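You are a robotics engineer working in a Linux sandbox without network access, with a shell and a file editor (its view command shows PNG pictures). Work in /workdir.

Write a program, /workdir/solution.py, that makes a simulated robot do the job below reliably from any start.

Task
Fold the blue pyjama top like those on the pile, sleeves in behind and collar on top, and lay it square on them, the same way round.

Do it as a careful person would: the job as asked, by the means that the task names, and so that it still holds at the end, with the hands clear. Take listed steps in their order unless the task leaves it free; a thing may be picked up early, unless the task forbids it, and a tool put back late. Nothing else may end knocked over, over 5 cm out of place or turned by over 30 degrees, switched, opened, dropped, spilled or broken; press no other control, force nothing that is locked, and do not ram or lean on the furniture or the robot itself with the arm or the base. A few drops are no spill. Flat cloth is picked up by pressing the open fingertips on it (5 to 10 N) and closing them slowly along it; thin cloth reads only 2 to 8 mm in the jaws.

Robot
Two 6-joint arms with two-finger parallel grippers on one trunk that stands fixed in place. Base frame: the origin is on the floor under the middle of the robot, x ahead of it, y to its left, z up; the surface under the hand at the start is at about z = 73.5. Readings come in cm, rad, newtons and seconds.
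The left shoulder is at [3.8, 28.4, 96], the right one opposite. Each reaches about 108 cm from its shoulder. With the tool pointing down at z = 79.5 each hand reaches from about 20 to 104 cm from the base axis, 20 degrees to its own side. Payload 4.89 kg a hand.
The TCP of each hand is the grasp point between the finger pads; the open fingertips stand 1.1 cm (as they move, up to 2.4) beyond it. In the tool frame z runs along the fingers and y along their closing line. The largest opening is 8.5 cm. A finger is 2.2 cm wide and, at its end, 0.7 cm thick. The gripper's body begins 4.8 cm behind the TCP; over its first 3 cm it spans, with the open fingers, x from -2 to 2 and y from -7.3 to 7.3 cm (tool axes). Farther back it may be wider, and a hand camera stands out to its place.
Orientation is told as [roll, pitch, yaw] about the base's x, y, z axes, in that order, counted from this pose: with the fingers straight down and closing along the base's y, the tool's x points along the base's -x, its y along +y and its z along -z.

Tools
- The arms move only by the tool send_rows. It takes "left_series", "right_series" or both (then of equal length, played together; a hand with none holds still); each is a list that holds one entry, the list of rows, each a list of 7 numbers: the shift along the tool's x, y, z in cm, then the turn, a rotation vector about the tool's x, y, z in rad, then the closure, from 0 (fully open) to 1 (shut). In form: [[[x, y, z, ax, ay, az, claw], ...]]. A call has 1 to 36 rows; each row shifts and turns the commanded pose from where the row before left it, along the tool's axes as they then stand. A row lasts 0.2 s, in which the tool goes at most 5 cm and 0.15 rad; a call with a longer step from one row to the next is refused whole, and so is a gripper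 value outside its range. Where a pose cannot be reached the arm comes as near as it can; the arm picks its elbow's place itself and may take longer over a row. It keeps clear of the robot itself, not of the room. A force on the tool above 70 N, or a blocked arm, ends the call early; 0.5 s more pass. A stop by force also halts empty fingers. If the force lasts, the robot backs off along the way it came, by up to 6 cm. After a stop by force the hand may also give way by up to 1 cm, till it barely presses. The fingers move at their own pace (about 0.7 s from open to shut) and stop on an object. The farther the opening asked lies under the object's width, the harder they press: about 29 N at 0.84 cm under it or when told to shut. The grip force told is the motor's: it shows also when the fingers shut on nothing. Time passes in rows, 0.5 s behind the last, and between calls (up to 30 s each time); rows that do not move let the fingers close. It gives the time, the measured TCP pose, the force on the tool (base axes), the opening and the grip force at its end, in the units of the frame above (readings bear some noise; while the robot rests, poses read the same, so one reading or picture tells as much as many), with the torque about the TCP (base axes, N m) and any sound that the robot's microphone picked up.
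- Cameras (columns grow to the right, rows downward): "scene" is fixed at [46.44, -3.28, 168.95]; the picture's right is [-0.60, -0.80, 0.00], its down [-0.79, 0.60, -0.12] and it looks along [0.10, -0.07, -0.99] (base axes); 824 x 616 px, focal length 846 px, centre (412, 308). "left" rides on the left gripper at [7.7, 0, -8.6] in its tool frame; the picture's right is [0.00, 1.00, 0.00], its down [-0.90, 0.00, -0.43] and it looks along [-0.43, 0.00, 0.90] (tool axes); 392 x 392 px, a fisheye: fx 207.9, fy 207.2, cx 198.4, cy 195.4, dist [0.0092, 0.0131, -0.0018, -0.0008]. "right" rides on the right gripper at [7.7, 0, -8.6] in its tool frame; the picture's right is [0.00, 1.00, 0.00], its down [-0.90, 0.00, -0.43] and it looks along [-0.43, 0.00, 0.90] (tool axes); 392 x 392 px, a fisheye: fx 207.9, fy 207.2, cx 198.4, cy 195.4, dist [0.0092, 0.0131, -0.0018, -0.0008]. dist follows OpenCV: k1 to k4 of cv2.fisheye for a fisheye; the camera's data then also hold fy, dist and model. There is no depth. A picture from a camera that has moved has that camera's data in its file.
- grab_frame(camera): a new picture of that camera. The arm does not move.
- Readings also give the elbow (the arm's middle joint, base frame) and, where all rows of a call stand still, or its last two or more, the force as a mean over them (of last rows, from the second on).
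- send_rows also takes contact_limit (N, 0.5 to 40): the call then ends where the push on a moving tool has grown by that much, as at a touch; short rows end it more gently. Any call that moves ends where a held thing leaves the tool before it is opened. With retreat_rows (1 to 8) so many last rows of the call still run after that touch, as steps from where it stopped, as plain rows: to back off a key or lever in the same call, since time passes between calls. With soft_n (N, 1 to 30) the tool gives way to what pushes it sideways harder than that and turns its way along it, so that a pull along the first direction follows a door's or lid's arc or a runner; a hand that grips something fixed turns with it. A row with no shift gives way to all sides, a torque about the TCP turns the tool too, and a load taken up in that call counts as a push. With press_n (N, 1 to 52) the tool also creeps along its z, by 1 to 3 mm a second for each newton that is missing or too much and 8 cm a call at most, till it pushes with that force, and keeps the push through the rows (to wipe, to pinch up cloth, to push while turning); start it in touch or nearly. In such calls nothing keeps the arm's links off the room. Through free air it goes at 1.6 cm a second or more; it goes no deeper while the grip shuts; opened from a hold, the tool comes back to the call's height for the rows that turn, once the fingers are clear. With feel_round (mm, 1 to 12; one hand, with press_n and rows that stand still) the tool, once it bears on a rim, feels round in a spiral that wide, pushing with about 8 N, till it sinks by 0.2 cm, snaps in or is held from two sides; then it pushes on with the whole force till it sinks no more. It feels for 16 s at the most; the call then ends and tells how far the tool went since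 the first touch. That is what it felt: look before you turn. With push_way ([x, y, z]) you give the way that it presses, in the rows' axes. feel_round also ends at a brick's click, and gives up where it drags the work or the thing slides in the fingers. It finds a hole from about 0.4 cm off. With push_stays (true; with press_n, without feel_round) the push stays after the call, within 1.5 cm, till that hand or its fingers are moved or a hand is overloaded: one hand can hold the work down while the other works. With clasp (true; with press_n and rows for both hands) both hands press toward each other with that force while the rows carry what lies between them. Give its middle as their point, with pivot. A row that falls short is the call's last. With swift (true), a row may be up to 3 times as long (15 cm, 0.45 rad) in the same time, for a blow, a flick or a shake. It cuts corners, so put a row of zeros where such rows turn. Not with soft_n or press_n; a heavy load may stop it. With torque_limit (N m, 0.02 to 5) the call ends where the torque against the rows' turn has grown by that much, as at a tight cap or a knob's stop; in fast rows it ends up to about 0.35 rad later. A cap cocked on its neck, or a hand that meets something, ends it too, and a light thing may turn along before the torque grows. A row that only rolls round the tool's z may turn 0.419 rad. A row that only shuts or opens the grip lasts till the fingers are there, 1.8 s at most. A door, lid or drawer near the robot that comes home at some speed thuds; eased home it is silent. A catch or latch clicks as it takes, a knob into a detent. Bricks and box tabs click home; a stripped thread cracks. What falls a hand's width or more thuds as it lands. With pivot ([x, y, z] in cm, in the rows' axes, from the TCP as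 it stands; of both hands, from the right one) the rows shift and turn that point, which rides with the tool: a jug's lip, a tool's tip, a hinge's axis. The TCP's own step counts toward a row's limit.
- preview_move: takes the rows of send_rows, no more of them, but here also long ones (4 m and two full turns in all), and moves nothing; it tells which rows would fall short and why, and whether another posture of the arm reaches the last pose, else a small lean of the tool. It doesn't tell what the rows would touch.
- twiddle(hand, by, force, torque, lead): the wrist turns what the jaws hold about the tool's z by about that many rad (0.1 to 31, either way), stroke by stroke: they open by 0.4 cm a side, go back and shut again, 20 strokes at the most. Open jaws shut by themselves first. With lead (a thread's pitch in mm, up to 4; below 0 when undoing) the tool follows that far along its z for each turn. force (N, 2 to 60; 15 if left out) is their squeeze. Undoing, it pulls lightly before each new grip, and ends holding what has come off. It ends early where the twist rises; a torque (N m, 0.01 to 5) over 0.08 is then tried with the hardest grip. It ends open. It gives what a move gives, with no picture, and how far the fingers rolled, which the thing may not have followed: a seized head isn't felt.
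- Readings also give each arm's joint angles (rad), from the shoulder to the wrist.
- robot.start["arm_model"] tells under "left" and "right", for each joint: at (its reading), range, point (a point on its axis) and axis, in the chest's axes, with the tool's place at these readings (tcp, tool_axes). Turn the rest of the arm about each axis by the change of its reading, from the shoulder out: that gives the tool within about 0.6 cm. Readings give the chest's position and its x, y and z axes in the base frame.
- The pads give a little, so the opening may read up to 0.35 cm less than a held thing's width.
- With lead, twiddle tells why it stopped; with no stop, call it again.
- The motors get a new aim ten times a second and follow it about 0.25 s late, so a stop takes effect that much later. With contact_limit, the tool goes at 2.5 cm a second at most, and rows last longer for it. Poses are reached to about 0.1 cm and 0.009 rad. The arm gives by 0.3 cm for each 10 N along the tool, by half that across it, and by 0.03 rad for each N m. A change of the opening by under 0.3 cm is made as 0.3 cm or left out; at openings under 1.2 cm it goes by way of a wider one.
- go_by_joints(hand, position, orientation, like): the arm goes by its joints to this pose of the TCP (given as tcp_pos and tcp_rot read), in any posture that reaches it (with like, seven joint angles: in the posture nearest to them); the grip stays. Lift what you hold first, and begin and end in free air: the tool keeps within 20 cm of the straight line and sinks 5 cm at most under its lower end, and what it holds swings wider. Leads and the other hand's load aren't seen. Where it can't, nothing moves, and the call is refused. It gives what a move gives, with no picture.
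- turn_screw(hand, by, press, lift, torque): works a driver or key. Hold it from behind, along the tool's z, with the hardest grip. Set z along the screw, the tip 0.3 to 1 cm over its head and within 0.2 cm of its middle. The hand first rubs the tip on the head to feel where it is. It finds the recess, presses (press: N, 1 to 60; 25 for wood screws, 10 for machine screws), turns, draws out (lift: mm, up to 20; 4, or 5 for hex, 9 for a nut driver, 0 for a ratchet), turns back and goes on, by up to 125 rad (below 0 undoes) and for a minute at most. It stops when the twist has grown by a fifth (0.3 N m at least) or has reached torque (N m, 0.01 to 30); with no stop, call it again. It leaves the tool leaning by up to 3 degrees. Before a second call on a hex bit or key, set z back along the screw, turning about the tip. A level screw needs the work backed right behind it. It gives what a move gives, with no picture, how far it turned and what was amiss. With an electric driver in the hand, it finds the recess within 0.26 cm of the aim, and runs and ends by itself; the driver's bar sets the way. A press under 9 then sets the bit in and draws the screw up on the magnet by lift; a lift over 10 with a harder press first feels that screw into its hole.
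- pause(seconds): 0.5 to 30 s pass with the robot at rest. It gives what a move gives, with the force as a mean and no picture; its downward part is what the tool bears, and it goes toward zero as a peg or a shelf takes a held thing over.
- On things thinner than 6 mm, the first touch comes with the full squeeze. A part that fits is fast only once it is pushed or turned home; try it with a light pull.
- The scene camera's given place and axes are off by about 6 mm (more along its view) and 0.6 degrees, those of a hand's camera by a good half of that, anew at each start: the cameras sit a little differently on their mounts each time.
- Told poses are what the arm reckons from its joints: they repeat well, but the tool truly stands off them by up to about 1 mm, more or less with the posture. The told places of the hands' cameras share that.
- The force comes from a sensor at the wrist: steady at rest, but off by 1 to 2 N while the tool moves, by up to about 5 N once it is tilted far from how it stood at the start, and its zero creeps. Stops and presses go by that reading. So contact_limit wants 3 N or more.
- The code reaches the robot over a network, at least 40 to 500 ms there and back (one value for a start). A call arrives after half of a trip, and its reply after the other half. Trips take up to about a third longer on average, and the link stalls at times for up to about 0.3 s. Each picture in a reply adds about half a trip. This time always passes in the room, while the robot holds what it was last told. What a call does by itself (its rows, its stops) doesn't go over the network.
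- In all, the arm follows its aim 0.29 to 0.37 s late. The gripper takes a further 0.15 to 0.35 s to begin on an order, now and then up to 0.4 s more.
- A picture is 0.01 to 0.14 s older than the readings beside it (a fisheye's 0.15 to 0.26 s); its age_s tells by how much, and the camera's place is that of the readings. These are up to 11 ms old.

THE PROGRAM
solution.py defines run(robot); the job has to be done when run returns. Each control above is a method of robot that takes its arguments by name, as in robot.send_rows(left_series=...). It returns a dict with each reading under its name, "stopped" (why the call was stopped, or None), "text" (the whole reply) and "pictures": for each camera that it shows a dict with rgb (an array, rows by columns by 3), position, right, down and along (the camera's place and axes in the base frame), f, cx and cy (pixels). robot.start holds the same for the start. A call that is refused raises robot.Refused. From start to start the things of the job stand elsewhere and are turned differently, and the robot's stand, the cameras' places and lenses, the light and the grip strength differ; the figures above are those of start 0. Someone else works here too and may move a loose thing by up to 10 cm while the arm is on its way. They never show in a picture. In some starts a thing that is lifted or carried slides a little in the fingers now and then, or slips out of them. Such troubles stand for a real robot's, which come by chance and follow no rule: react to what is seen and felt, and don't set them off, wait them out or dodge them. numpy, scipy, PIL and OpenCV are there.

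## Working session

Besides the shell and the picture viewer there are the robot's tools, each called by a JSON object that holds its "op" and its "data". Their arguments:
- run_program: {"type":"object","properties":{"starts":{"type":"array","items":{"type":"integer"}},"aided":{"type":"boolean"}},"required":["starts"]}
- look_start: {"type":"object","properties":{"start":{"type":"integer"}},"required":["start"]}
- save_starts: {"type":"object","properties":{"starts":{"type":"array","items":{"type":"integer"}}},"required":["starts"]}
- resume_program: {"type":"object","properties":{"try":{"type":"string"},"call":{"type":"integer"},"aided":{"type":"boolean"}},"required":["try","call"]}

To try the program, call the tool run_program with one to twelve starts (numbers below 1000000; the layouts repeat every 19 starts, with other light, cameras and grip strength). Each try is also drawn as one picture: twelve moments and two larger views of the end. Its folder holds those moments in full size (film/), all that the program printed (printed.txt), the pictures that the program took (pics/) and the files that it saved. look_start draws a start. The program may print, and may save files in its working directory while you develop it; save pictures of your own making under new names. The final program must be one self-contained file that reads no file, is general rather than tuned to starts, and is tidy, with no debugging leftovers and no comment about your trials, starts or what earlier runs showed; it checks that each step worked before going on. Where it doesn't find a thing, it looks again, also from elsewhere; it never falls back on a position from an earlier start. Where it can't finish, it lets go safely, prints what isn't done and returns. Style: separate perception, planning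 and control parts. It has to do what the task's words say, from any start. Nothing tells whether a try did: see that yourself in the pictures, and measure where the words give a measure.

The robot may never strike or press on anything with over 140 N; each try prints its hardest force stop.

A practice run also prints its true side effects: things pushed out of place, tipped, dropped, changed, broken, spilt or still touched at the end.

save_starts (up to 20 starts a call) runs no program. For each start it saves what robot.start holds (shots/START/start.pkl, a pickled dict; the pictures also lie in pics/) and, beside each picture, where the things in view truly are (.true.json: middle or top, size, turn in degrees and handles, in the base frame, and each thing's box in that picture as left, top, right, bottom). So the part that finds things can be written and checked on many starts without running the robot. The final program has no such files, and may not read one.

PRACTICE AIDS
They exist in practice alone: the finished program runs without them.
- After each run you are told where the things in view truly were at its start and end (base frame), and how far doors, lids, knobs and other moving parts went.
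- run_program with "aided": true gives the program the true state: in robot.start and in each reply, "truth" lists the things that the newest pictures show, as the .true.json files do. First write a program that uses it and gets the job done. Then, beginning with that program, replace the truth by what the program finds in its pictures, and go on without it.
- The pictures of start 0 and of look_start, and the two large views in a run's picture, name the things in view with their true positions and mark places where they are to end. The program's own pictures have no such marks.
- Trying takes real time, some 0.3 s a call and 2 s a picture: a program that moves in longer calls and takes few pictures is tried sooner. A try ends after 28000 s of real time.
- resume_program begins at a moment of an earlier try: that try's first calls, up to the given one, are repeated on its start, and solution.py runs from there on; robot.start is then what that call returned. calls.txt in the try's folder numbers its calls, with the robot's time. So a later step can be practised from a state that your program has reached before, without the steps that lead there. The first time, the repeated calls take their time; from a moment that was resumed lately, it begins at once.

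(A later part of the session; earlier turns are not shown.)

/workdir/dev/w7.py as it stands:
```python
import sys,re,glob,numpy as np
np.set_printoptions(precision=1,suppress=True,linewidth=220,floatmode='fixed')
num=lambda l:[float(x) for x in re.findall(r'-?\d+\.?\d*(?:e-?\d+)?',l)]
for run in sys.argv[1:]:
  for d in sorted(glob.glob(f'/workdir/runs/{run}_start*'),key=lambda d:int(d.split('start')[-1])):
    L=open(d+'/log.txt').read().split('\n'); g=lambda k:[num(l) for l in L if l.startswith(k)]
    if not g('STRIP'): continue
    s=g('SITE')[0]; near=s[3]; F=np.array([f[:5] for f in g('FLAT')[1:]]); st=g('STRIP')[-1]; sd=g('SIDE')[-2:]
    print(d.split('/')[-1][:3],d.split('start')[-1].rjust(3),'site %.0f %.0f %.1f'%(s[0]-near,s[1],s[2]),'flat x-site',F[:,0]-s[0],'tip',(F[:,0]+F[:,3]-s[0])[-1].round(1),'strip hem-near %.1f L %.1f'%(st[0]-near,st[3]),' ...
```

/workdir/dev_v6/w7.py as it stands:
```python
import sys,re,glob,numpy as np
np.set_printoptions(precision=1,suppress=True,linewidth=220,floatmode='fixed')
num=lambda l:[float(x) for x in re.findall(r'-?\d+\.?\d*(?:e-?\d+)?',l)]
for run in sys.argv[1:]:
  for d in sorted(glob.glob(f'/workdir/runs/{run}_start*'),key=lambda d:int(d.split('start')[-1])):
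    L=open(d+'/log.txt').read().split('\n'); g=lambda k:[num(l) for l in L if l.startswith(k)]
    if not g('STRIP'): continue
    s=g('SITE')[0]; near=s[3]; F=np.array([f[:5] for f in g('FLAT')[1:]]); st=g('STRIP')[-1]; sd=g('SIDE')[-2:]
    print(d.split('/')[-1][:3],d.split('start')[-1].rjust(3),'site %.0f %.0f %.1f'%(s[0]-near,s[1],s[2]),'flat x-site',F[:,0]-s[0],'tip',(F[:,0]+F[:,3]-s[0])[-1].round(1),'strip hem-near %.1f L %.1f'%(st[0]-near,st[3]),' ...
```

{"op": "run_program", "data": {"starts": [100,101,102,103,105,107,109,110,113,114,115,118], "aided": true}}

```text
start 100: the program ran to its end; ended at 360 s after 149 calls; force stops 0; side effects: none; picture: runs/023_start100/film.png
truly, at the start (base frame, cm): blue pyjama top middle [54.9, -13.7, 77.0], its own corners (two of the hem, then the upper outer ends) [[53.8, -18.2, 73.8], [55.9, -14.6, 73.6], [63.3, -11.9, 73.6], [44.6, -11.9, 73.6]], the middle of its top edge [55.4, -8.2, 74.2], 21% lying open; folded pyjama top middle [53.1, -62.0, 76.6], turned -87.0 degrees; folded pyjama top middle [53.0, -61.6, 74.5], turned -90.0 degrees
truly, at the end (base frame, cm): blue pyjama top middle [51.8, -62.1, 79.0], its own corners (two of the hem, then the upper outer ends) [[58.9, -57.9, 78.5], [60.0, -63.2, 78.6], [51.9, -63.3, 78.6], [55.9, -63.3, 80.1]], the middle of its top edge [63.5, -62.7, 77.8], 29% lying open

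start 101: the program ran to its end; ended at 338 s after 140 calls; force stops 0; side effects: none; picture: runs/023_start101/film.png
truly, at the start (base frame, cm): blue pyjama top middle [39.0, -4.5, 77.0], its own corners (two of the hem, then the upper outer ends) [[39.7, -9.1, 73.8], [40.2, -5.0, 73.6], [46.0, 0.3, 73.6], [28.8, -6.9, 73.6]], the middle of its top edge [37.3, 0.7, 74.2], 21% lying open; cover of the grey paperback book middle [73.0, 47.0, 106.9], turned to -0.0 degrees (shut 0.0, open 180.0); front half of the grey paperback book middle [73.0, 47.0, 106.4], turned to -0.0 degrees (shut 0.0, open 180.0); grey paperback book middle [73.0, 47.0, 105.5], turned -84.0 degrees; laundry tub middle [73.7, 14.0, 75.7], turned -86.0 degrees; folded pyjama top middle [39.9, -67.0, 76.6], turned -88.0 degrees; folded pyjama top middle [39.8, -66.6, 74.5], turned -91.0 degrees
truly, at the end (base frame, cm): blue pyjama top middle [37.7, -67.9, 78.9], its own corners (two of the hem, then the upper outer ends) [[43.9, -65.7, 78.9], [44.9, -71.0, 78.7], [39.6, -67.4, 78.2], [44.7, -70.2, 79.4]], the middle of its top edge [49.9, -69.7, 77.8], 30% lying open; cover of the grey paperback book middle [73.0, 47.0, 106.9], turned to -0.0 degrees (shut 0.0, open 180.0); front half of the grey paperback book middle [73.0, 47.0, 106.4], turned to -0.0 degrees (shut 0.0, open 180.0); grey paperback book middle [73.0, 47.0, 105.5], turned -84.0 degrees
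truly, parts that move: cover of the grey paperback book turns from 0 (shut) to 180 (open) degrees: -0 at the start, -0 to -0 on the way, -0 at the end; front half of the grey paperback book turns from 0 (shut) to 180 (open) degrees: -0 at the start, -0 to -0 on the way, -0 at the end

start 102: the program ran to its end; ended at 704 s after 310 calls; force stops 0; side effects: none; picture: runs/023_start102/film.png
truly, at the start (base frame, cm): blue pyjama top middle [56.4, -27.3, 77.0], its own corners (two of the hem, then the upper outer ends) [[56.7, -31.9, 73.8], [57.6, -27.8, 73.6], [63.7, -22.9, 73.6], [46.0, -28.9, 73.6]], the middle of its top edge [55.1, -21.9, 74.1], 21% lying open; front half of the grey paperback book middle [83.0, 27.0, 106.4], turned to -0.0 degrees (shut 0.0, open 180.0); grey paperback book middle [83.0, 27.0, 105.5], turned -84.0 degrees; cover of the grey paperback book middle [83.0, 27.0, 106.9], turned to -0.0 degrees (shut 0.0, open 180.0); laundry tub middle [83.7, -6.0, 75.7], turned -86.0 degrees
truly, at the end (base frame, cm): blue pyjama top middle [52.8, -79.4, 79.0], its own corners (two of the hem, then the upper outer ends) [[59.5, -73.6, 79.2], [59.3, -81.9, 78.8], [57.9, -77.2, 78.1], [54.8, -73.2, 79.1]], the middle of its top edge [64.5, -77.6, 77.8], 30% lying open
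truly, parts that move: front half of the grey paperback book turns from 0 (shut) to 180 (open) degrees: -0 at the start, -0 to -0 on the way, -0 at the end; cover of the grey paperback book turns from 0 (shut) to 180 (open) degrees: -0 at the start, -0 to -0 on the way, -0 at the end

start 103: the program ran to its end; ended at 734 s after 281 calls; force stops 0; side effects: none; picture: runs/023_start103/film.png
truly, at the start (base frame, cm): blue pyjama top middle [57.6, -18.6, 77.0], its own corners (two of the hem, then the upper outer ends) [[58.4, -23.2, 73.8], [58.8, -19.1, 73.6], [64.6, -13.7, 73.6], [47.4, -21.1, 73.6]], the middle of its top edge [55.9, -13.4, 74.1], 20% lying open; cover of the grey paperback book middle [88.0, 32.0, 106.9], turned to -0.0 degrees (shut 0.0, open 180.0); front half of the grey paperback book middle [88.0, 32.0, 106.4], turned to -0.0 degrees (shut 0.0, open 180.0); grey paperback book middle [88.0, 32.0, 105.5], turned -84.0 degrees; folded pyjama top middle [54.3, -74.3, 76.6], turned -122.0 degrees; folded pyjama top middle [54.1, -73.5, 74.5], turned -125.0 degrees
truly, at the end (base frame, cm): blue pyjama top middle [55.2, -74.1, 79.1], its own corners (two of the hem, then the upper outer ends) [[62.7, -75.3, 78.7], [56.1, -77.0, 79.1], [61.4, -72.4, 78.6], [59.0, -78.8, 79.5]], the middle of its top edge [64.6, -80.2, 76.6], 28% lying open
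truly, parts that move: cover of the grey paperback book turns from 0 (shut) to 180 (open) degrees: -0 at the start, -0 to -0 on the way, -0 at the end; front half of the grey paperback book turns from 0 (shut) to 180 (open) degrees: -0 at the start, -0 to -0 on the way, -0 at the end

start 105: the program ran to its end; ended at 296 s after 128 calls; force stops 0; side effects: none; picture: runs/023_start105/film.png
truly, at the start (base frame, cm): blue pyjama top middle [39.3, -14.1, 77.0], its own corners (two of the hem, then the upper outer ends) [[38.5, -18.7, 73.8], [40.4, -15.0, 73.6], [47.6, -11.9, 73.6], [28.9, -13.0, 73.6]], the middle of its top edge [39.5, -8.6, 74.2], 20% lying open; laundry tub middle [73.7, 14.0, 75.7], turned -86.0 degrees; grey paperback book middle [73.0, 47.0, 105.5], turned -84.0 degrees; front half of the grey paperback book middle [73.0, 47.0, 106.4], turned to -0.0 degrees (shut 0.0, open 180.0); cover of the grey paperback book middle [73.0, 47.0, 106.9], turned to -0.0 degrees (shut 0.0, open 180.0); folded pyjama top middle [41.4, -53.8, 76.6], turned -117.0 degrees; folded pyjama top middle [41.2, -53.0, 74.5], turned -119.0 degrees
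truly, at the end (base frame, cm): blue pyjama top middle [39.2, -52.9, 78.9], its own corners (two of the hem, then the upper outer ends) [[47.1, -51.5, 79.3], [44.0, -58.7, 78.7], [42.1, -51.3, 79.1], [42.0, -53.4, 79.0]], the middle of its top edge [50.8, -57.0, 77.9], 31% lying open; cover of the grey paperback book middle [73.0, 47.0, 106.9], turned to -0.0 degrees (shut 0.0, open 180.0); front half of the grey paperback book middle [73.0, 47.0, 106.4], turned to -0.0 degrees (shut 0.0, open 180.0); grey paperback book middle [73.0, 47.0, 105.5], turned -84.0 degrees; folded pyjama top middle [41.4, -53.9, 76.6], turned -117.0 degrees; folded pyjama top middle [41.2, -53.0, 74.5], turned -119.0 degrees
truly, parts that move: front half of the grey paperback book turns from 0 (shut) to 180 (open) degrees: -0 at the start, -0 to -0 on the way, -0 at the end; cover of the grey paperback book turns from 0 (shut) to 180 (open) degrees: -0 at the start, -0 to -0 on the way, -0 at the end

start 107: the program ran to its end; ended at 343 s after 146 calls; force stops 0; side effects: none; picture: runs/023_start107/film.png
truly, at the start (base frame, cm): blue pyjama top middle [62.2, -2.2, 77.0], its own corners (two of the hem, then the upper outer ends) [[64.1, -6.4, 73.8], [63.5, -2.2, 73.6], [67.6, 4.5, 73.6], [53.0, -7.2, 73.6]], the middle of its top edge [59.1, 2.5, 74.2], 20% lying open; cover of the grey paperback book middle [93.0, 47.0, 106.9], turned to -0.0 degrees (shut 0.0, open 180.0); front half of the grey paperback book middle [93.0, 47.0, 106.4], turned to -0.0 degrees (shut 0.0, open 180.0); grey paperback book middle [93.0, 47.0, 105.5], turned -84.0 degrees; folded pyjama top middle [56.5, -54.4, 76.6], turned -74.0 degrees; folded pyjama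 top middle [56.4, -53.6, 74.5], turned -77.0 degrees
truly, at the end (base frame, cm): blue pyjama top middle [55.9, -54.6, 78.9], its own corners (two of the hem, then the upper outer ends) [[62.1, -50.8, 78.7], [63.3, -56.9, 78.7], [57.7, -51.5, 78.7], [58.4, -43.9, 78.0]], the middle of its top edge [68.0, -52.3, 77.6], 31% lying open; folded pyjama top middle [56.5, -54.4, 76.6], turned -74.0 degrees
truly, parts that move: cover of the grey paperback book turns from 0 (shut) to 180 (open) degrees: -0 at the start, -0 to -0 on the way, -0 at the end; front half of the grey paperback book turns from 0 (shut) to 180 (open) degrees: -0 at the start, -0 to -0 on the way, -0 at the end

start 109: the program ran to its end; ended at 241 s after 115 calls; force stops 0; side effects: none; picture: runs/023_start109/film.png
truly, at the start (base frame, cm): blue pyjama top middle [39.5, -2.9, 77.0], its own corners (two of the hem, then the upper outer ends) [[41.8, -6.9, 73.8], [40.8, -2.8, 73.6], [44.2, 4.2, 73.6], [30.9, -8.8, 73.6]], the middle of its top edge [36.0, 1.4, 74.2], 20% lying open; laundry tub middle [73.7, 14.0, 75.7], turned -86.0 degrees; folded pyjama top middle [41.6, -55.1, 76.6], turned -69.0 degrees; grey paperback book middle [73.0, 47.0, 105.5], turned -84.0 degrees; front half of the grey paperback book middle [73.0, 47.0, 106.4], turned to -0.0 degrees (shut 0.0, open 180.0); cover of the grey paperback book middle [73.0, 47.0, 106.9], turned to -0.0 degrees (shut 0.0, open 180.0)
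truly, at the end (base frame, cm): blue pyjama top middle [40.7, -56.0, 79.0], its own corners (two of the hem, then the upper outer ends) [[46.5, -50.7, 78.6], [47.6, -55.3, 78.6], [43.5, -57.9, 79.3], [42.4, -54.5, 78.2]], the middle of its top edge [51.9, -52.3, 77.8], 30% lying open; cover of the grey paperback book middle [73.0, 47.0, 106.9], turned to -0.0 degrees (shut 0.0, open 180.0); front half of the grey paperback book middle [73.0, 47.0, 106.4], turned to -0.0 degrees (shut 0.0, open 180.0); grey paperback book middle [73.0, 47.0, 105.5], turned -84.0 degrees; folded pyjama top middle [41.6, -55.1, 76.6], turned -69.0 degrees; folded pyjama top middle [41.3, -54.7, 74.5], turned -72.0 degrees
truly, parts that move: front half of the grey paperback book turns from 0 (shut) to 180 (open) degrees: -0 at the start, -0 to -0 on the way, -0 at the end; cover of the grey paperback book turns from 0 (shut) to 180 (open) degrees: -0 at the start, -0 to -0 on the way, -0 at the end

start 110: the program ran to its end; ended at 427 s after 180 calls; force stops 0; side effects: none; picture: runs/023_start110/film.png
truly, at the start (base frame, cm): blue pyjama top middle [64.7, -24.5, 77.0], its own corners (two of the hem, then the upper outer ends) [[66.6, -28.7, 73.8], [66.0, -24.6, 73.6], [70.0, -17.9, 73.6], [55.5, -29.7, 73.6]], the middle of its top edge [61.6, -19.9, 74.1], 20% lying open; grey paperback book middle [93.0, 27.0, 105.5], turned -84.0 degrees; folded pyjama top middle [65.5, -72.1, 76.6], turned -105.0 degrees; front half of the grey paperback book middle [93.0, 27.0, 106.4], turned to -0.0 degrees (shut 0.0, open 180.0); folded pyjama top middle [65.3, -71.9, 74.5], turned -107.0 degrees; laundry tub middle [93.7, -6.0, 75.7], turned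 -86.0 degrees
truly, at the end (base frame, cm): blue pyjama top middle [65.7, -71.3, 79.0], its own corners (two of the hem, then the upper outer ends) [[71.6, -71.5, 78.3], [71.2, -74.1, 78.7], [71.9, -67.8, 78.7], [71.4, -73.9, 79.3]], the middle of its top edge [77.6, -73.3, 76.7], 30% lying open
truly, parts that move: front half of the grey paperback book turns from 0 (shut) to 180 (open) degrees: -0 at the start, -0 to -0 on the way, -0 at the end; cover of the grey paperback book turns from 0 (shut) to 180 (open) degrees: -0 at the start, -0 to -0 on the way, -0 at the end

start 113: the program ran to its end; ended at 486 s after 196 calls; force stops 0; side effects: none; picture: runs/023_start113/film.png
truly, at the start (base frame, cm): blue pyjama top middle [60.8, -42.9, 77.0], its own corners (two of the hem, then the upper outer ends) [[60.8, -47.6, 73.8], [62.0, -43.6, 73.6], [68.5, -39.2, 73.6], [50.4, -43.7, 73.6]], the middle of its top edge [60.0, -37.5, 74.1], 21% lying open
truly, at the end (base frame, cm): blue pyjama top middle [68.3, -93.2, 78.9], its own corners (two of the hem, then the upper outer ends) [[73.3, -88.3, 78.6], [73.4, -93.8, 79.0], [74.7, -89.3, 78.7], [73.0, -89.3, 79.2]], the middle of its top edge [80.3, -89.5, 77.8], 31% lying open
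truly, parts that move: cover of the grey paperback book turns from 0 (shut) to 180 (open) degrees: -0 at the start, -0 to -0 on the way, -0 at the end; front half of the grey paperback book turns from 0 (shut) to 180 (open) degrees: -0 at the start, -0 to -0 on the way, -0 at the end

start 114: the program ran to its end; ended at 258 s after 106 calls; force stops 0; side effects: none; picture: runs/023_start114/film.png
truly, at the start (base frame, cm): blue pyjama top middle [66.6, -9.2, 77.0], its own corners (two of the hem, then the upper outer ends) [[67.8, -13.6, 73.8], [67.9, -9.5, 73.6], [73.1, -3.5, 73.6], [56.7, -12.6, 73.6]], the middle of its top edge [64.4, -4.1, 74.1], 21% lying open
truly, at the end (base frame, cm): blue pyjama top middle [71.0, -54.5, 78.8], its own corners (two of the hem, then the upper outer ends) [[77.3, -49.9, 78.6], [76.8, -55.5, 78.5], [73.8, -51.7, 79.1], [76.2, -55.9, 79.0]], the middle of its top edge [83.5, -52.9, 77.8], 31% lying open

start 115: the program ran to its end; ended at 341 s after 148 calls; force stops 0; side effects: none; picture: runs/023_start115/film.png
truly, at the start (base frame, cm): blue pyjama top middle [52.8, -21.9, 77.0], its own corners (two of the hem, then the upper outer ends) [[54.0, -26.4, 73.8], [54.1, -22.2, 73.6], [59.3, -16.3, 73.6], [42.9, -25.3, 73.6]], the middle of its top edge [50.6, -16.8, 74.2], 21% lying open; folded pyjama top middle [45.9, -68.9, 76.6], turned -99.0 degrees; folded pyjama top middle [45.7, -69.1, 74.5], turned -101.0 degrees; laundry tub middle [83.7, 4.0, 75.7], turned -86.0 degrees
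truly, at the end (base frame, cm): blue pyjama top middle [45.2, -69.6, 79.0], its own corners (two of the hem, then the upper outer ends) [[53.3, -68.2, 78.6], [51.1, -72.9, 78.5], [47.3, -72.0, 79.1], [47.0, -72.9, 80.3]], the middle of its top edge [56.7, -72.5, 77.8], 29% lying open

start 118: the program ran to its end; ended at 174 s after 65 calls; force stops 0; side effects: none; picture: runs/023_start118/film.png
truly, at the start (base frame, cm): blue pyjama top middle [45.9, -20.6, 77.0], its own corners (two of the hem, then the upper outer ends) [[47.4, -25.0, 73.8], [47.2, -20.9, 73.6], [52.1, -14.7, 73.6], [36.2, -24.5, 73.6]], the middle of its top edge [43.5, -15.7, 74.2], 21% lying open; laundry tub middle [78.7, -1.0, 75.7], turned -86.0 degrees; grey paperback book middle [78.0, 32.0, 105.5], turned -84.0 degrees; front half of the grey paperback book middle [78.0, 32.0, 106.4], turned to -0.0 degrees (shut 0.0, open 180.0); cover of the grey paperback book middle [78.0, 32.0, 106.9], turned to -0.0 degrees (shut 0.0, open 180.0); folded pyjama top middle [46.7, -79.8, 76.6], turned -60.0 degrees
truly, at the end (base frame, cm): blue pyjama top middle [48.6, -29.4, 73.9], its own corners (two of the hem, then the upper outer ends) [[26.1, -43.2, 74.6], [27.5, -14.9, 73.7], [55.8, -10.5, 74.6], [57.4, -53.4, 74.2]], the middle of its top edge [68.1, -29.8, 73.7], 95% lying open; cover of the grey paperback book middle [78.0, 32.0, 106.9], turned to -0.0 degrees (shut 0.0, open 180.0); front half of the grey paperback book middle [78.0, 32.0, 106.4], turned to -0.0 degrees (shut 0.0, open 180.0); grey paperback book middle [78.0, 32.0, 105.5], turned -84.0 degrees
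truly, parts that move: front half of the grey paperback book turns from 0 (shut) to 180 (open) degrees: -0 at the start, -0 to -0 on the way, -0 at the end; cover of the grey paperback book turns from 0 (shut) to 180 (open) degrees: -0 at the start, -0 to -0 on the way, -0 at the end
```

```bash
cd /workdir/dev; for s in 118 102 103 110 113; do echo == $s; grep -vE "^(  mv|VIEW|MOUNT|TRUE|NUDGE)" ../runs/023_start$s/log.txt | cut -c1-160; done; tail -12 ../runs/023_start118/log.txt | cut -c1-330
```

```text
== 118
PILE [ 46.6  -79.59] 29.8 22.7 x 18.7 top 78.0 [([46.7, -79.8, 76.6], -60.0), ([46.3, -79.9, 74.5], -62.0)]
SITE [ 26.4 -28. ] 0.0 table [24.4 93.2 17.6] [(array([ 64.72, -18.9 ]), array([92.84, 16.51]))]
PLAN twists 1 cost 0.68
FLAT [ 36.   -37.45] -0.00 L 28.2 w 31.0 flat 0.518 marks 2 [26.35 21.11] [ 26.06 -24.29]
PLAN twists 1 cost 1.87
FLAT [ 25.65 -38.46] -0.02 L 43.0 w 31.2 flat 0.932 marks 0 [30.69 20.56] [ 35.75 -17.53]
PLAN twists 1 cost 0.03
FLAT [ 26.17 -29.04] -0.01 L 42.8 w 31.5 flat 0.956 marks 0 [30.79 21.39] [ 31.11 -24.41]
PLAN twists 1 cost inf
PLAN twists 5 cost inf
PLAN twists 1 cost inf
PLAN twists 5 cost inf
PLAN twists 1 cost inf
PLAN twists 5 cost inf
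PLAN twists 1 cost inf
PLAN twists 5 cost inf
Starting over: the arms cannot reach the cloth where they would have to.
FLAT [ 26.2  -29.06] -0.01 L 42.8 w 31.5 flat 0.955 marks 0 [30.81 21.35] [ 31.03 -24.45]
PLAN twists 1 cost inf
PLAN twists 5 cost inf
PLAN twists 1 cost inf
PLAN twists 5 cost inf
PLAN twists 1 cost inf
PLAN twists 5 cost inf
PLAN twists 1 cost inf
PLAN twists 5 cost inf
Not done: the arms cannot reach the cloth where they would have to.
== 102
PILE [ 53.9  -78.62] 6.2 22.7 x 18.7 top 77.9 [([53.9, -78.8, 76.6], -84.0), ([53.9, -78.1, 74.5], -87.0)]
SITE [ 29. -24.] 0.0 table [29. 99. 13.] [(array([ 69.76, -23.5 ]), array([98.96, 12.19]))]
PLAN twists 1 cost 0.30
FLAT [ 40.8  -32.43] 0.02 L 27.6 w 30.6 flat 0.498 marks 2 [26.44 20.06] [ 23.89 -23.89]
PLAN twists 1 cost 1.63
FLAT [ 29.99 -35.81] 0.03 L 42.2 w 31.2 flat 0.918 marks 0 [34.91 17.43] [ 32.09 -18.71]
PLAN twists 1 cost 0.03
FLAT [ 29.06 -24.42] -0.03 L 42.8 w 31.4 flat 0.945 marks 0 [35.47 18.35] [ 30.59 -24.59]
PLAN twists 1 cost 0.98
FLAT [ 30.2  -35.12] 0.00 L 42.4 w 31.3 flat 0.960 marks 0 [33.08 23.41] [ 31.52 -23.99]
PLAN twists 1 cost 0.03
FLAT [ 29.61 -24.79] -0.00 L 42.8 w 31.4 flat 0.960 marks 0 [34.09 22.73] [ 31.89 -24.28]
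PLAN twists 1 cost 0.30
SIDE -1 [-8.85 -8.6  -8.94 -9.09 -9.04 -8.99 -8.93 -8.88 -9.03 -8.58]
PLAN twists 1 cost 0.26
SIDE 1 [8.84 9.08 9.12 9.16 9.   9.05 8.89 8.73 8.77 8.81]
STRIP [ 28.76 -24.54] -0.03 L 43.4 w 18.2
INSET 1.5 drawn 5.9
PLAN twists 1 cost 1.26
PACKET [ 53.09 -24.6 ] 3.09 L 20.8 w 18.5 marks [10.42  0.19] ['its front is not all on top']
Starting over: its front is not all on top.
PLAN twists 1 cost 0.35
PLAN twists 1 cost 0.40
PLAN twists 1 cost 0.21
PLAN twists 1 cost 0.23
PLAN twists 1 cost 0.21
PLAN twists 1 cost 0.21
PLAN twists 1 cost 6.66
PLAN twists 5 cost 0.97/0.4
PLAN twists 1 cost 0.29
PLAN twists 1 cost 0.40
FLAT [ 38.7  -30.92] -0.03 L 31.4 w 30.2 flat 0.579 marks 0 [26.86 22.12] [ 29.34 -21.22]
PLAN twists 1 cost 1.63
FLAT [ 29.66 -35.99] -0.02 L 42.7 w 31.0 flat 0.947 marks 0 [35.17 20.25] [ 34.54 -20.97]
PLAN twists 1 cost 0.03
FLAT [ 27.57 -24.48] -0.11 L 42.9 w 31.4 flat 0.949 marks 0 [34.51 23.69] [ 34.54 -21.76]
PLAN twists 1 cost 0.41
SIDE -1 [-8.23 -8.62 -8.99 -9.14 -9.08 -9.01 -8.78 -8.93 -9.05 -8.84]
PLAN twists 1 cost 0.28
SIDE 1 [8.88 8.88 8.78 8.84 8.69 8.7  8.38 8.23 8.08 7.74]
STRIP [ 27.36 -24.46] -0.14 L 43.3 w 17.8
INSET 0.5 drawn 7.3
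PLAN twists 1 cost 1.35
PACKET [ 53.08 -28.43] 2.99 L 23.9 w 18.2 marks [11.03  0.44] []
PILE [ 53.94 -78.66] 5.6 22.7 x 18.7 top 77.9 [([53.9, -78.8, 76.6], -84.0), ([53.9, -78.1, 74.5], -87.0)]
TOW cost 4.50 n 97 [-0.01  0.34  1.28  4.3  11.96 30.68 68.75 90.91] lever 31.1 trim -0.7
PLAN twists 1 cost 0.35
STACK union [-12.15 -10.81] [11.83  8.9 ] ('miss 3.1', array([ 0.12, -1.81]), 'turn -6.0') over 1.5
== 103
PILE [ 54.31 -74.21] -32.2 22.5 x 18.6 top 77.9 [([54.3, -74.3, 76.6], -122.0), ([54.1, -73.5, 74.5], -125.0)]
SITE [ 33.8 -20. ] 0.0 table [ 33.8 102.6  17.4] [(array([ 74.35, -19.11]), array([102.9 ,  17.16]))]
PLAN twists 1 cost 0.23
FLAT [ 45.59 -30.13] 0.02 L 27.7 w 30.5 flat 0.518 marks 3 [25.31 20.53] [ 24.63 -24.46]
PLAN twists 1 cost 1.37
FLAT [ 35.   -31.94] 0.02 L 41.7 w 30.8 flat 0.906 marks 0 [31.38 19.75] [ 34.88 -17.72]
PLAN twists 1 cost 0.03
FLAT [ 33.39 -19.96] -0.09 L 42.7 w 30.9 flat 0.936 marks 0 [31.09 22.14] [ 36.04 -17.97]
PLAN twists 1 cost 0.43
FLAT [ 35.54 -31.19] -0.01 L 42.6 w 31.0 flat 0.940 marks 0 [30.88 22.84] [ 36.   -17.12]
PLAN twists 1 cost 0.03
FLAT [ 33.75 -20.22] -0.03 L 43.3 w 30.6 flat 0.938 marks 0 [31.31 22.88] [ 36.46 -17.37]
PLAN twists 1 cost 0.39
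FLAT [ 36.03 -30.66] -0.01 L 42.7 w 30.9 flat 0.944 marks 0 [30.45 23.08] [ 36.4  -16.84]
PLAN twists 1 cost 0.03
FLAT [ 33.91 -20.52] -0.02 L 43.4 w 31.0 flat 0.939 marks 0 [30.78 23.21] [ 35.1  -17.91]
PLAN twists 1 cost 0.15
SIDE -1 [-8.09 -7.8  -8.33 -8.86 -8.98 -8.9  -8.83 -8.95 -8.87 -9.19]
PLAN twists 1 cost 0.13
SIDE 1 [8.4  8.7  9.01 9.11 9.22 9.32 9.03 8.93 9.04 8.94]
STRIP [ 33.73 -20.84] -0.04 L 43.3 w 18.0
INSET 2.0 drawn 5.8
PLAN twists 1 cost 0.63
PACKET [ 58.21 -20.38] -3.11 L 18.6 w 18.3 marks [ 9.6  -1.23] ['its front is not all on top']
Starting over: its front is not all on top.
PLAN twists 1 cost 0.23
PLAN twists 1 cost 0.25
FLAT [ 50.27 -30.98] 0.05 L 24.1 w 35.3 flat 0.492 marks 0 [15.8  19.14] [ 20.44 -20.57]
PLAN twists 1 cost 1.37
PLAN twists 1 cost 0.24
PLAN twists 1 cost 0.18
FLAT [ 41.51 -34.83] 0.05 L 31.7 w 30.7 flat 0.581 marks 1 [30.91 23.92] [ 28.5  -20.61]
PLAN twists 1 cost 1.37
FLAT [ 34.38 -32.25] 0.13 L 40.9 w 31.1 flat 0.897 marks 0 [32.42 19.88] [ 30.07 -20.35]
PLAN twists 1 cost 0.03
FLAT [ 35.6  -20.75] -0.00 L 41.2 w 30.7 flat 0.913 marks 0 [33.56 19.22] [ 31.45 -24.18]
PLAN twists 1 cost 0.33
FLAT [ 36.64 -30.94] -0.02 L 41.3 w 30.8 flat 0.921 marks 0 [30.75 24.47] [ 33.36 -22.89]
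PLAN twists 1 cost 0.03
FLAT [ 35.74 -20.42] -0.02 L 41.2 w 30.9 flat 0.922 marks 0 [31.36 23.89] [ 32.17 -23.9 ]
PLAN twists 1 cost 0.13
SIDE -1 [-7.58 -7.48 -7.98 -8.27 -8.37 -8.47 -8.37 -8.46 -8.76 -8.46]
PLAN twists 1 cost 0.13
SIDE 1 [8.06 8.03 9.   9.17 8.93 8.9  8.47 8.44 8.2  8.37]
STRIP [ 34.97 -20.86] -0.02 L 41.7 w 17.2
INSET 2.0 drawn 6.1
PLAN twists 1 cost 0.69
PACKET [ 57.61 -20.11] -3.08 L 19.1 w 17.4 marks [8.73 0.05] ['its front is not all on top']
PILE [ 54.31 -74.19] -32.0 22.5 x 18.6 top 77.9 [([54.3, -74.3, 76.6], -122.0), ([54.1, -73.5, 74.5], -125.0)]
TOW cost 11.29 n 117 [ -0.     0.55   2.02   6.76  18.64  45.39  84.1  106.46] lever 36.3 trim -1.0
PLAN twists 1 cost 1.28
STACK union [-10.67  -9.54] [12.65 10.88] None over 1.6
Not done: the top does not lie smooth on the pile.
== 110
PILE [ 65.5  -72.07] -14.8 22.8 x 18.7 top 77.9 [([65.5, -72.1, 76.6], -105.0), ([65.3, -71.9, 74.5], -107.0)]
SITE [ 38.8 -14. ] 0.0 table [ 38.8 108.4  12.8] [(array([ 79.5 , -23.94]), array([108.66,  12.5 ]))]
PLAN twists 1 cost 0.24
FLAT [ 50.39 -23.48] -0.03 L 27.5 w 31.3 flat 0.501 marks 2 [25.45 20.4 ] [ 25.51 -24.62]
PLAN twists 1 cost 1.37
FLAT [ 38.61 -25.14] 0.00 L 43.6 w 31.4 flat 0.940 marks 0 [33.22 23.7 ] [ 35.57 -17.9 ]
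PLAN twists 1 cost 0.09
FLAT [ 39.2  -15.58] 0.02 L 42.9 w 31.4 flat 0.939 marks 0 [34.24 22.94] [ 31.33 -25.22]
PLAN twists 1 cost 0.13
SIDE -1 [-8.04 -8.11 -7.78 -8.25 -8.73 -8.8  -8.87 -9.14 -9.22 -9.29]
PLAN twists 1 cost 0.14
SIDE 1 [8.58 8.86 9.15 9.23 9.31 9.19 9.07 8.96 9.04 8.92]
STRIP [ 38.59 -14.97] -0.04 L 43.3 w 17.9
INSET 2.5 drawn 6.0
PLAN twists 1 cost 0.41
PACKET [ 63.75 -15.32] 3.10 L 20.9 w 18.6 marks [10.12  0.2 ] ['its front is not all on top']
Starting over: its front is not all on top.
PLAN twists 1 cost 0.21
FLAT [ 65.25 -11.51] -1.54 L 35.3 w 16.6 flat 0.416 marks 2 [27.64 10.47] [ 28.84 -14.38]
PLAN twists 1 cost 1.36
FLAT [ 54.03 -45.81] 1.30 L 41.5 w 29.5 flat 0.868 marks 0 [29.87 21.92] [ 30.29 -19.65]
PLAN twists 1 cost 1.41
FLAT [ 39.8  -25.57] 0.00 L 42.2 w 30.8 flat 0.951 marks 0 [33.2  23.57] [ 33.   -23.03]
PLAN twists 1 cost 0.09
FLAT [ 38.96 -14.36] -0.05 L 42.9 w 31.1 flat 0.956 marks 0 [33.49 24.61] [ 32.43 -23.9 ]
PLAN twists 1 cost 0.13
SIDE -1 [-8.12 -8.16 -8.4  -8.84 -9.28 -9.13 -9.17 -9.41 -9.85 -9.89]
PLAN twists 1 cost 0.18
SIDE 1 [8.46 8.96 9.06 9.17 9.07 8.98 9.08 8.95 9.09 9.19]
STRIP [ 38.39 -14.11] -0.10 L 42.9 w 18.1
INSET 2.5 drawn 6.5
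PLAN twists 1 cost 0.34
PACKET [ 63.13 -15.69] 3.09 L 21.0 w 18.6 marks [10.54 -1.34] ['its front is not all on top']
PILE [ 65.51 -72.08] -14.4 22.8 x 18.7 top 77.9 [([65.5, -72.1, 76.6], -105.0), ([65.3, -71.9, 74.5], -107.0)]
TOW cost 21.39 n 101 [  0.06   1.04   3.63  11.93  32.09  70.14  94.65 104.89] lever 35.6 trim -1.8
PLAN twists 1 cost 0.99
STACK union [-11.14 -10.04] [13.16 12.33] None over 3.0
Not done: the top does not lie smooth on the pile.
== 113
PILE [ 69.89 -93.66] 7.4 22.9 x 18.9 top 78.0 [([70.1, -93.9, 76.6], -82.0), ([70.1, -93.1, 74.5], -85.0)]
SITE [ 38. -22.] 0.0 table [ 39.  108.6   2.8] [(array([ 79.2 , -33.67]), array([108.88,   2.1 ]))]
PLAN twists 1 cost inf
PLAN twists 5 cost 1.61/0.9
FLAT [ 48.25 -31.26] 0.02 L 29.9 w 31.2 flat 0.564 marks 2 [29.14 19.49] [ 25.08 -24.24]
PLAN twists 1 cost inf
PLAN twists 5 cost inf
PLAN twists 1 cost 7.87
PLAN twists 5 cost 7.87/0.0
FLAT [ 38.4  -30.45] -0.01 L 43.9 w 31.2 flat 0.936 marks 0 [32.99 23.15] [ 31.19 -20.47]
PLAN twists 1 cost 0.17
FLAT [ 37.9  -22.88] -0.02 L 44.2 w 31.5 flat 0.933 marks 0 [33.7  23.07] [ 30.94 -24.99]
PLAN twists 1 cost 0.13
SIDE -1 [-9.47 -9.54 -9.6  -9.87 -9.74 -9.61 -9.27 -9.34 -9.41 -9.07]
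PLAN twists 1 cost 0.32
SIDE 1 [8.62 9.01 9.21 9.41 9.4  9.4  9.4  9.2  9.18 8.97]
STRIP [ 37.52 -23.37] -0.04 L 44.0 w 18.8
INSET 1.5 drawn 6.5
PLAN twists 1 cost inf
PLAN twists 5 cost 2.10/0.4
PACKET [ 62.78 -22.1 ] 3.13 L 19.9 w 19.4 marks [10.49  0.17] ['its front is not all on top']
Starting over: its front is not all on top.
PLAN twists 1 cost 0.25
PLAN twists 1 cost 0.30
FLAT [ 68.31 -56.43] 1.69 L 45.5 w 18.2 flat 0.495 marks 2 [36.23  9.73] [ 42.38 -13.15]
PLAN twists 1 cost inf
PLAN twists 5 cost inf
PLAN twists 1 cost 7.87
PLAN twists 5 cost 7.87/0.0
FLAT [ 54.22 -11.9 ] -1.28 L 40.1 w 31.0 flat 0.886 marks 0 [27.91 19.32] [ 28.3  -22.81]
PLAN twists 1 cost inf
PLAN twists 5 cost inf
PLAN twists 1 cost 7.91
PLAN twists 5 cost 7.91/0.0
FLAT [ 38.6  -31.02] 0.02 L 43.7 w 31.0 flat 0.932 marks 0 [33.15 23.89] [ 37.17 -19.82]
PLAN twists 1 cost 0.23
FLAT [ 38.22 -22.94] -0.01 L 43.2 w 31.6 flat 0.937 marks 0 [33.56 23.84] [ 35.18 -22.14]
PLAN twists 1 cost 0.13
SIDE -1 [-8.81 -9.   -9.19 -9.38 -9.57 -9.56 -9.55 -9.54 -9.53 -9.52]
PLAN twists 1 cost 0.38
SIDE 1 [8.37 8.66 8.95 9.04 9.13 9.01 8.91 9.   9.08 9.17]
STRIP [ 37.84 -23.4 ] -0.03 L 43.6 w 18.5
INSET 1.0 drawn 6.6
PLAN twists 1 cost inf
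PLAN twists 5 cost 2.08/0.4
PACKET [ 63.53 -23.83] 3.10 L 24.6 w 18.8 marks [12.26  0.52] []
PILE [ 69.89 -93.67] 7.5 23.0 x 18.9 top 78.0 [([70.1, -93.9, 76.6], -82.0), ([70.1, -93.1, 74.5], -85.0)]
TOW cost 16.03 n 102 [ 0.55  3.13 10.01 30.63 47.86 57.74 68.77 77.42] lever 31.2 trim -4.3
PLAN twists 1 cost 1.04
STACK union [-12.73 -10.11] [12.26 11.44] ('miss 1.1', array([-0.14, -0.38]), 'turn 3.4') over 2.0
PLAN twists 1 cost inf
PLAN twists 5 cost inf
PLAN twists 1 cost inf
PLAN twists 5 cost inf
PLAN twists 1 cost inf
PLAN twists 5 cost inf
PLAN twists 1 cost inf
PLAN twists 5 cost inf
Not done: the arms cannot reach the cloth where they would have to.
  mv t=169.7 w=993 n=3  | l [ 38.08  40.05 113.51   0.    -0.    -0.  ] g8.51 F[-0.7, 0.4, -0.4] | r [ 52.46 -29.62 113.53  -0.     0.     0.  ] g8.51 F[-0.3, 0.7, -0.1] 
  mv t=171.1 w=995 n=1  | l [ 38.08  40.05 113.51   0.    -0.    -0.  ] g8.51 F[-0.6, 0.5, -0.4] | r [ 52.46 -29.62 113.53  -0.     0.     0.  ] g8.51 F[-0.1, 1.0, -0.3] 
  mv t=173.4 w=997 n=6  | l [ 37.95  40.02 113.5    0.    -0.    -0.  ] g8.51 F[-0.7, 0.4, 0.1] | r [ 37.99 -40.   113.48  -0.    -0.    -0.  ] g8.51 F[0.1, 0.2, -0.2] 
```

```bash
cd /workdir/dev; python3 w7.py 023;  python3 tr.py 023; python3 w2.py 023 "100 101 102 103 105 107 109 110 113 114 115" last
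```

```text
023 100 site 1 -20 0.0 flat x-site [-0.3 -0.4  0.3  0.2  0.8  0.6] tip 43.8 strip hem-near 1.2 L 43.7 R [-8.5 -8.8 -9.3 -9.2 -9.3] L [8.7 8.9 8.8 8.6 8.2]
023 101 site 4 -18 0.0 flat x-site [-0.1  0.2  1.0  0.1] tip 42.5 strip hem-near 3.4 L 42.9 R [-8.1 -8.4 -8.8 -9.4 -9.9] L [8.2 8.9 9.3 9.2 9.3]
023 102 site 0 -24 0.0 flat x-site [ 1.0  0.1  1.2  0.6  9.7  0.7 -1.4] tip 41.5 strip hem-near -1.6 L 43.3 R [-8.2 -9.0 -9.1 -8.9 -8.8] L [8.9 8.8 8.7 8.2 7.7]
023 103 site 0 -20 0.0 flat x-site [ 1.2 -0.4  1.7 -0.0  2.2  0.1 16.5  7.7  0.6  1.8  2.8  1.9] tip 43.1 strip hem-near 1.2 L 41.7 R [-7.6 -8.0 -8.4 -8.5 -8.5] L [8.1 9.0 8.9 8.4 8.4]
023 105 site 3 -16 0.0 flat x-site [0.3 0.6 1.1 0.5] tip 43.2 strip hem-near 3.0 L 42.9 R [-9.0 -9.0 -9.0 -8.8 -8.4] L [8.9 9.2 9.3 9.0 8.7]
023 107 site 0 -6 0.0 flat x-site [ 1.3 -0.9  1.6 -0.2  2.1 -0.0] tip 43.0 strip hem-near -1.0 L 43.9 R [-7.7 -8.6 -8.9 -8.9 -9.1] L [9.1 9.4 9.4 8.8 8.2]
023 109 site 5 -18 0.1 flat x-site [ 0.8 -0.2] tip 42.5 strip hem-near 4.2 L 43.0 R [-7.2 -7.6 -8.8 -9.7 -9.9] L [8.9 9.2 9.3 9.3 9.0]
023 110 site 0 -14 0.0 flat x-site [-0.2  0.4 26.5 15.2  1.0  0.2] tip 43.1 strip hem-near -0.4 L 42.9 R [-8.1 -8.4 -9.3 -9.4 -9.9] L [8.5 9.1 9.1 8.9 9.2]
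023 113 site -1 -22 0.0 flat x-site [ 0.4 -0.1 30.3 16.2  0.6  0.2] tip 43.4 strip hem-near -1.2 L 43.6 R [-8.8 -9.2 -9.6 -9.5 -9.5] L [8.4 8.9 9.1 9.0 9.2]
023 114 site 0 -8 0.0 flat x-site [ 0.6 -0.1] tip 42.9 strip hem-near -0.8 L 43.8 R [-8.4 -8.8 -8.6 -9.2 -9.2] L [8.3 9.2 9.3 9.1 8.9]
023 115 site 2 -24 0.0 flat x-site [0.2 0.3 0.7 0.4 0.8 0.6] tip 43.3 strip hem-near 2.5 L 42.6 R [-8.2 -8.5 -8.5 -8.8 -8.9] L [8.6 9.0 9.2 8.9 8.7]
023 100 turn  -0.5 log   1.3 size 21.0 x 17.6 pk 22.8 x 17.9 mid [-0.6  0.1] edges [0.3 0.4] [-1.0  0.2] corner 2.6 neck [10.3 -1.2] top 81.2 pile [0.1 0.0] n 1
023 101 turn  -8.8 log  -4.4 size 20.7 x 16.3 pk 24.1 x 18.5 mid [-1.0 -1.4] edges [-0.1 -2.7] [-1.8 -1.0] corner 3.7 neck [10.6 -3.4] top 81.1 pile [-0.7  0.5] n 2
023 102 turn  -3.6 log  -6.0 size 21.6 x 18.2 pk 23.9 x 18.2 mid [-0.6 -0.6] edges [-0.2 -1.2] [-1.2 -0.5] corner 1.9 neck [10.7  0.1] top 81.1 pile [-0.1 -0.1] n 1
023 103 turn   1.8 log  99.0 size 20.8 x 17.0 pk 19.1 x 17.4 mid [1.2 0.7] edges [1.6 1.0] [1.0 1.2] corner 3.2 neck [11.9  0.5] top 81.4 pile [ 0.1 -0.1] n 1
023 105 turn   4.6 log   5.2 size 21.7 x 17.6 pk 24.2 x 18.8 mid [-1.8  0.2] edges [-1.8 -0.4] [-1.4  1.7] corner 4.1 neck [9.8 1.5] top 80.8 pile [-0.0 -0.0] n 1
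023 107 turn  -3.2 log  -2.9 size 21.7 x 18.3 pk 24.4 x 18.6 mid [-0.0 -0.2] edges [ 0.3 -0.8] [-0.9 -0.2] corner 1.3 neck [11.6 -1.1] top 81.6 pile [-0.2 -0.1] n 1
023 109 turn  -4.3 log  -3.6 size 20.9 x 17.6 pk 23.2 x 18.8 mid [-0.6 -0.7] edges [ 0.5 -1.4] [-1.6 -0.3] corner 2.1 neck [10.6 -1.1] top 81.7 pile [-0.0 -0.2] n 1
023 110 turn   6.2 log  99.0 size 21.5 x 17.8 pk 21.0 x 18.6 mid [0.5 1.1] edges [0.2 0.0] [1.7 3.4] corner 4.5 neck [12.0  2.0] top 81.1 pile [-0.0 -0.0] n 1
023 113 turn   2.7 log   3.4 size 22.1 x 18.0 pk 24.6 x 18.8 mid [-1.2  1.1] edges [-1.4  0.9] [-1.1  1.7] corner 2.7 neck [10.7  2.9] top 80.7 pile [ 0.2 -0.2] n 1
023 114 turn  -2.2 log  -1.9 size 21.4 x 18.2 pk 24.4 x 19.0 mid [-0.3 -1.0] edges [ 0.4 -1.3] [-1.1 -0.9] corner 1.7 neck [11.3 -1.4] top 81.5 pile [-0.0  0.1] n 1
023 115 turn  -8.3 log  -5.9 size 20.2 x 16.8 pk 23.0 x 18.1 mid [ 0.0 -1.0] edges [ 1.1 -1.9] [-0.4 -1.1] corner 2.6 neck [11.2 -1.9] top 81.0 pile [-0.1 -0.0] n 1
023_start118 -
```

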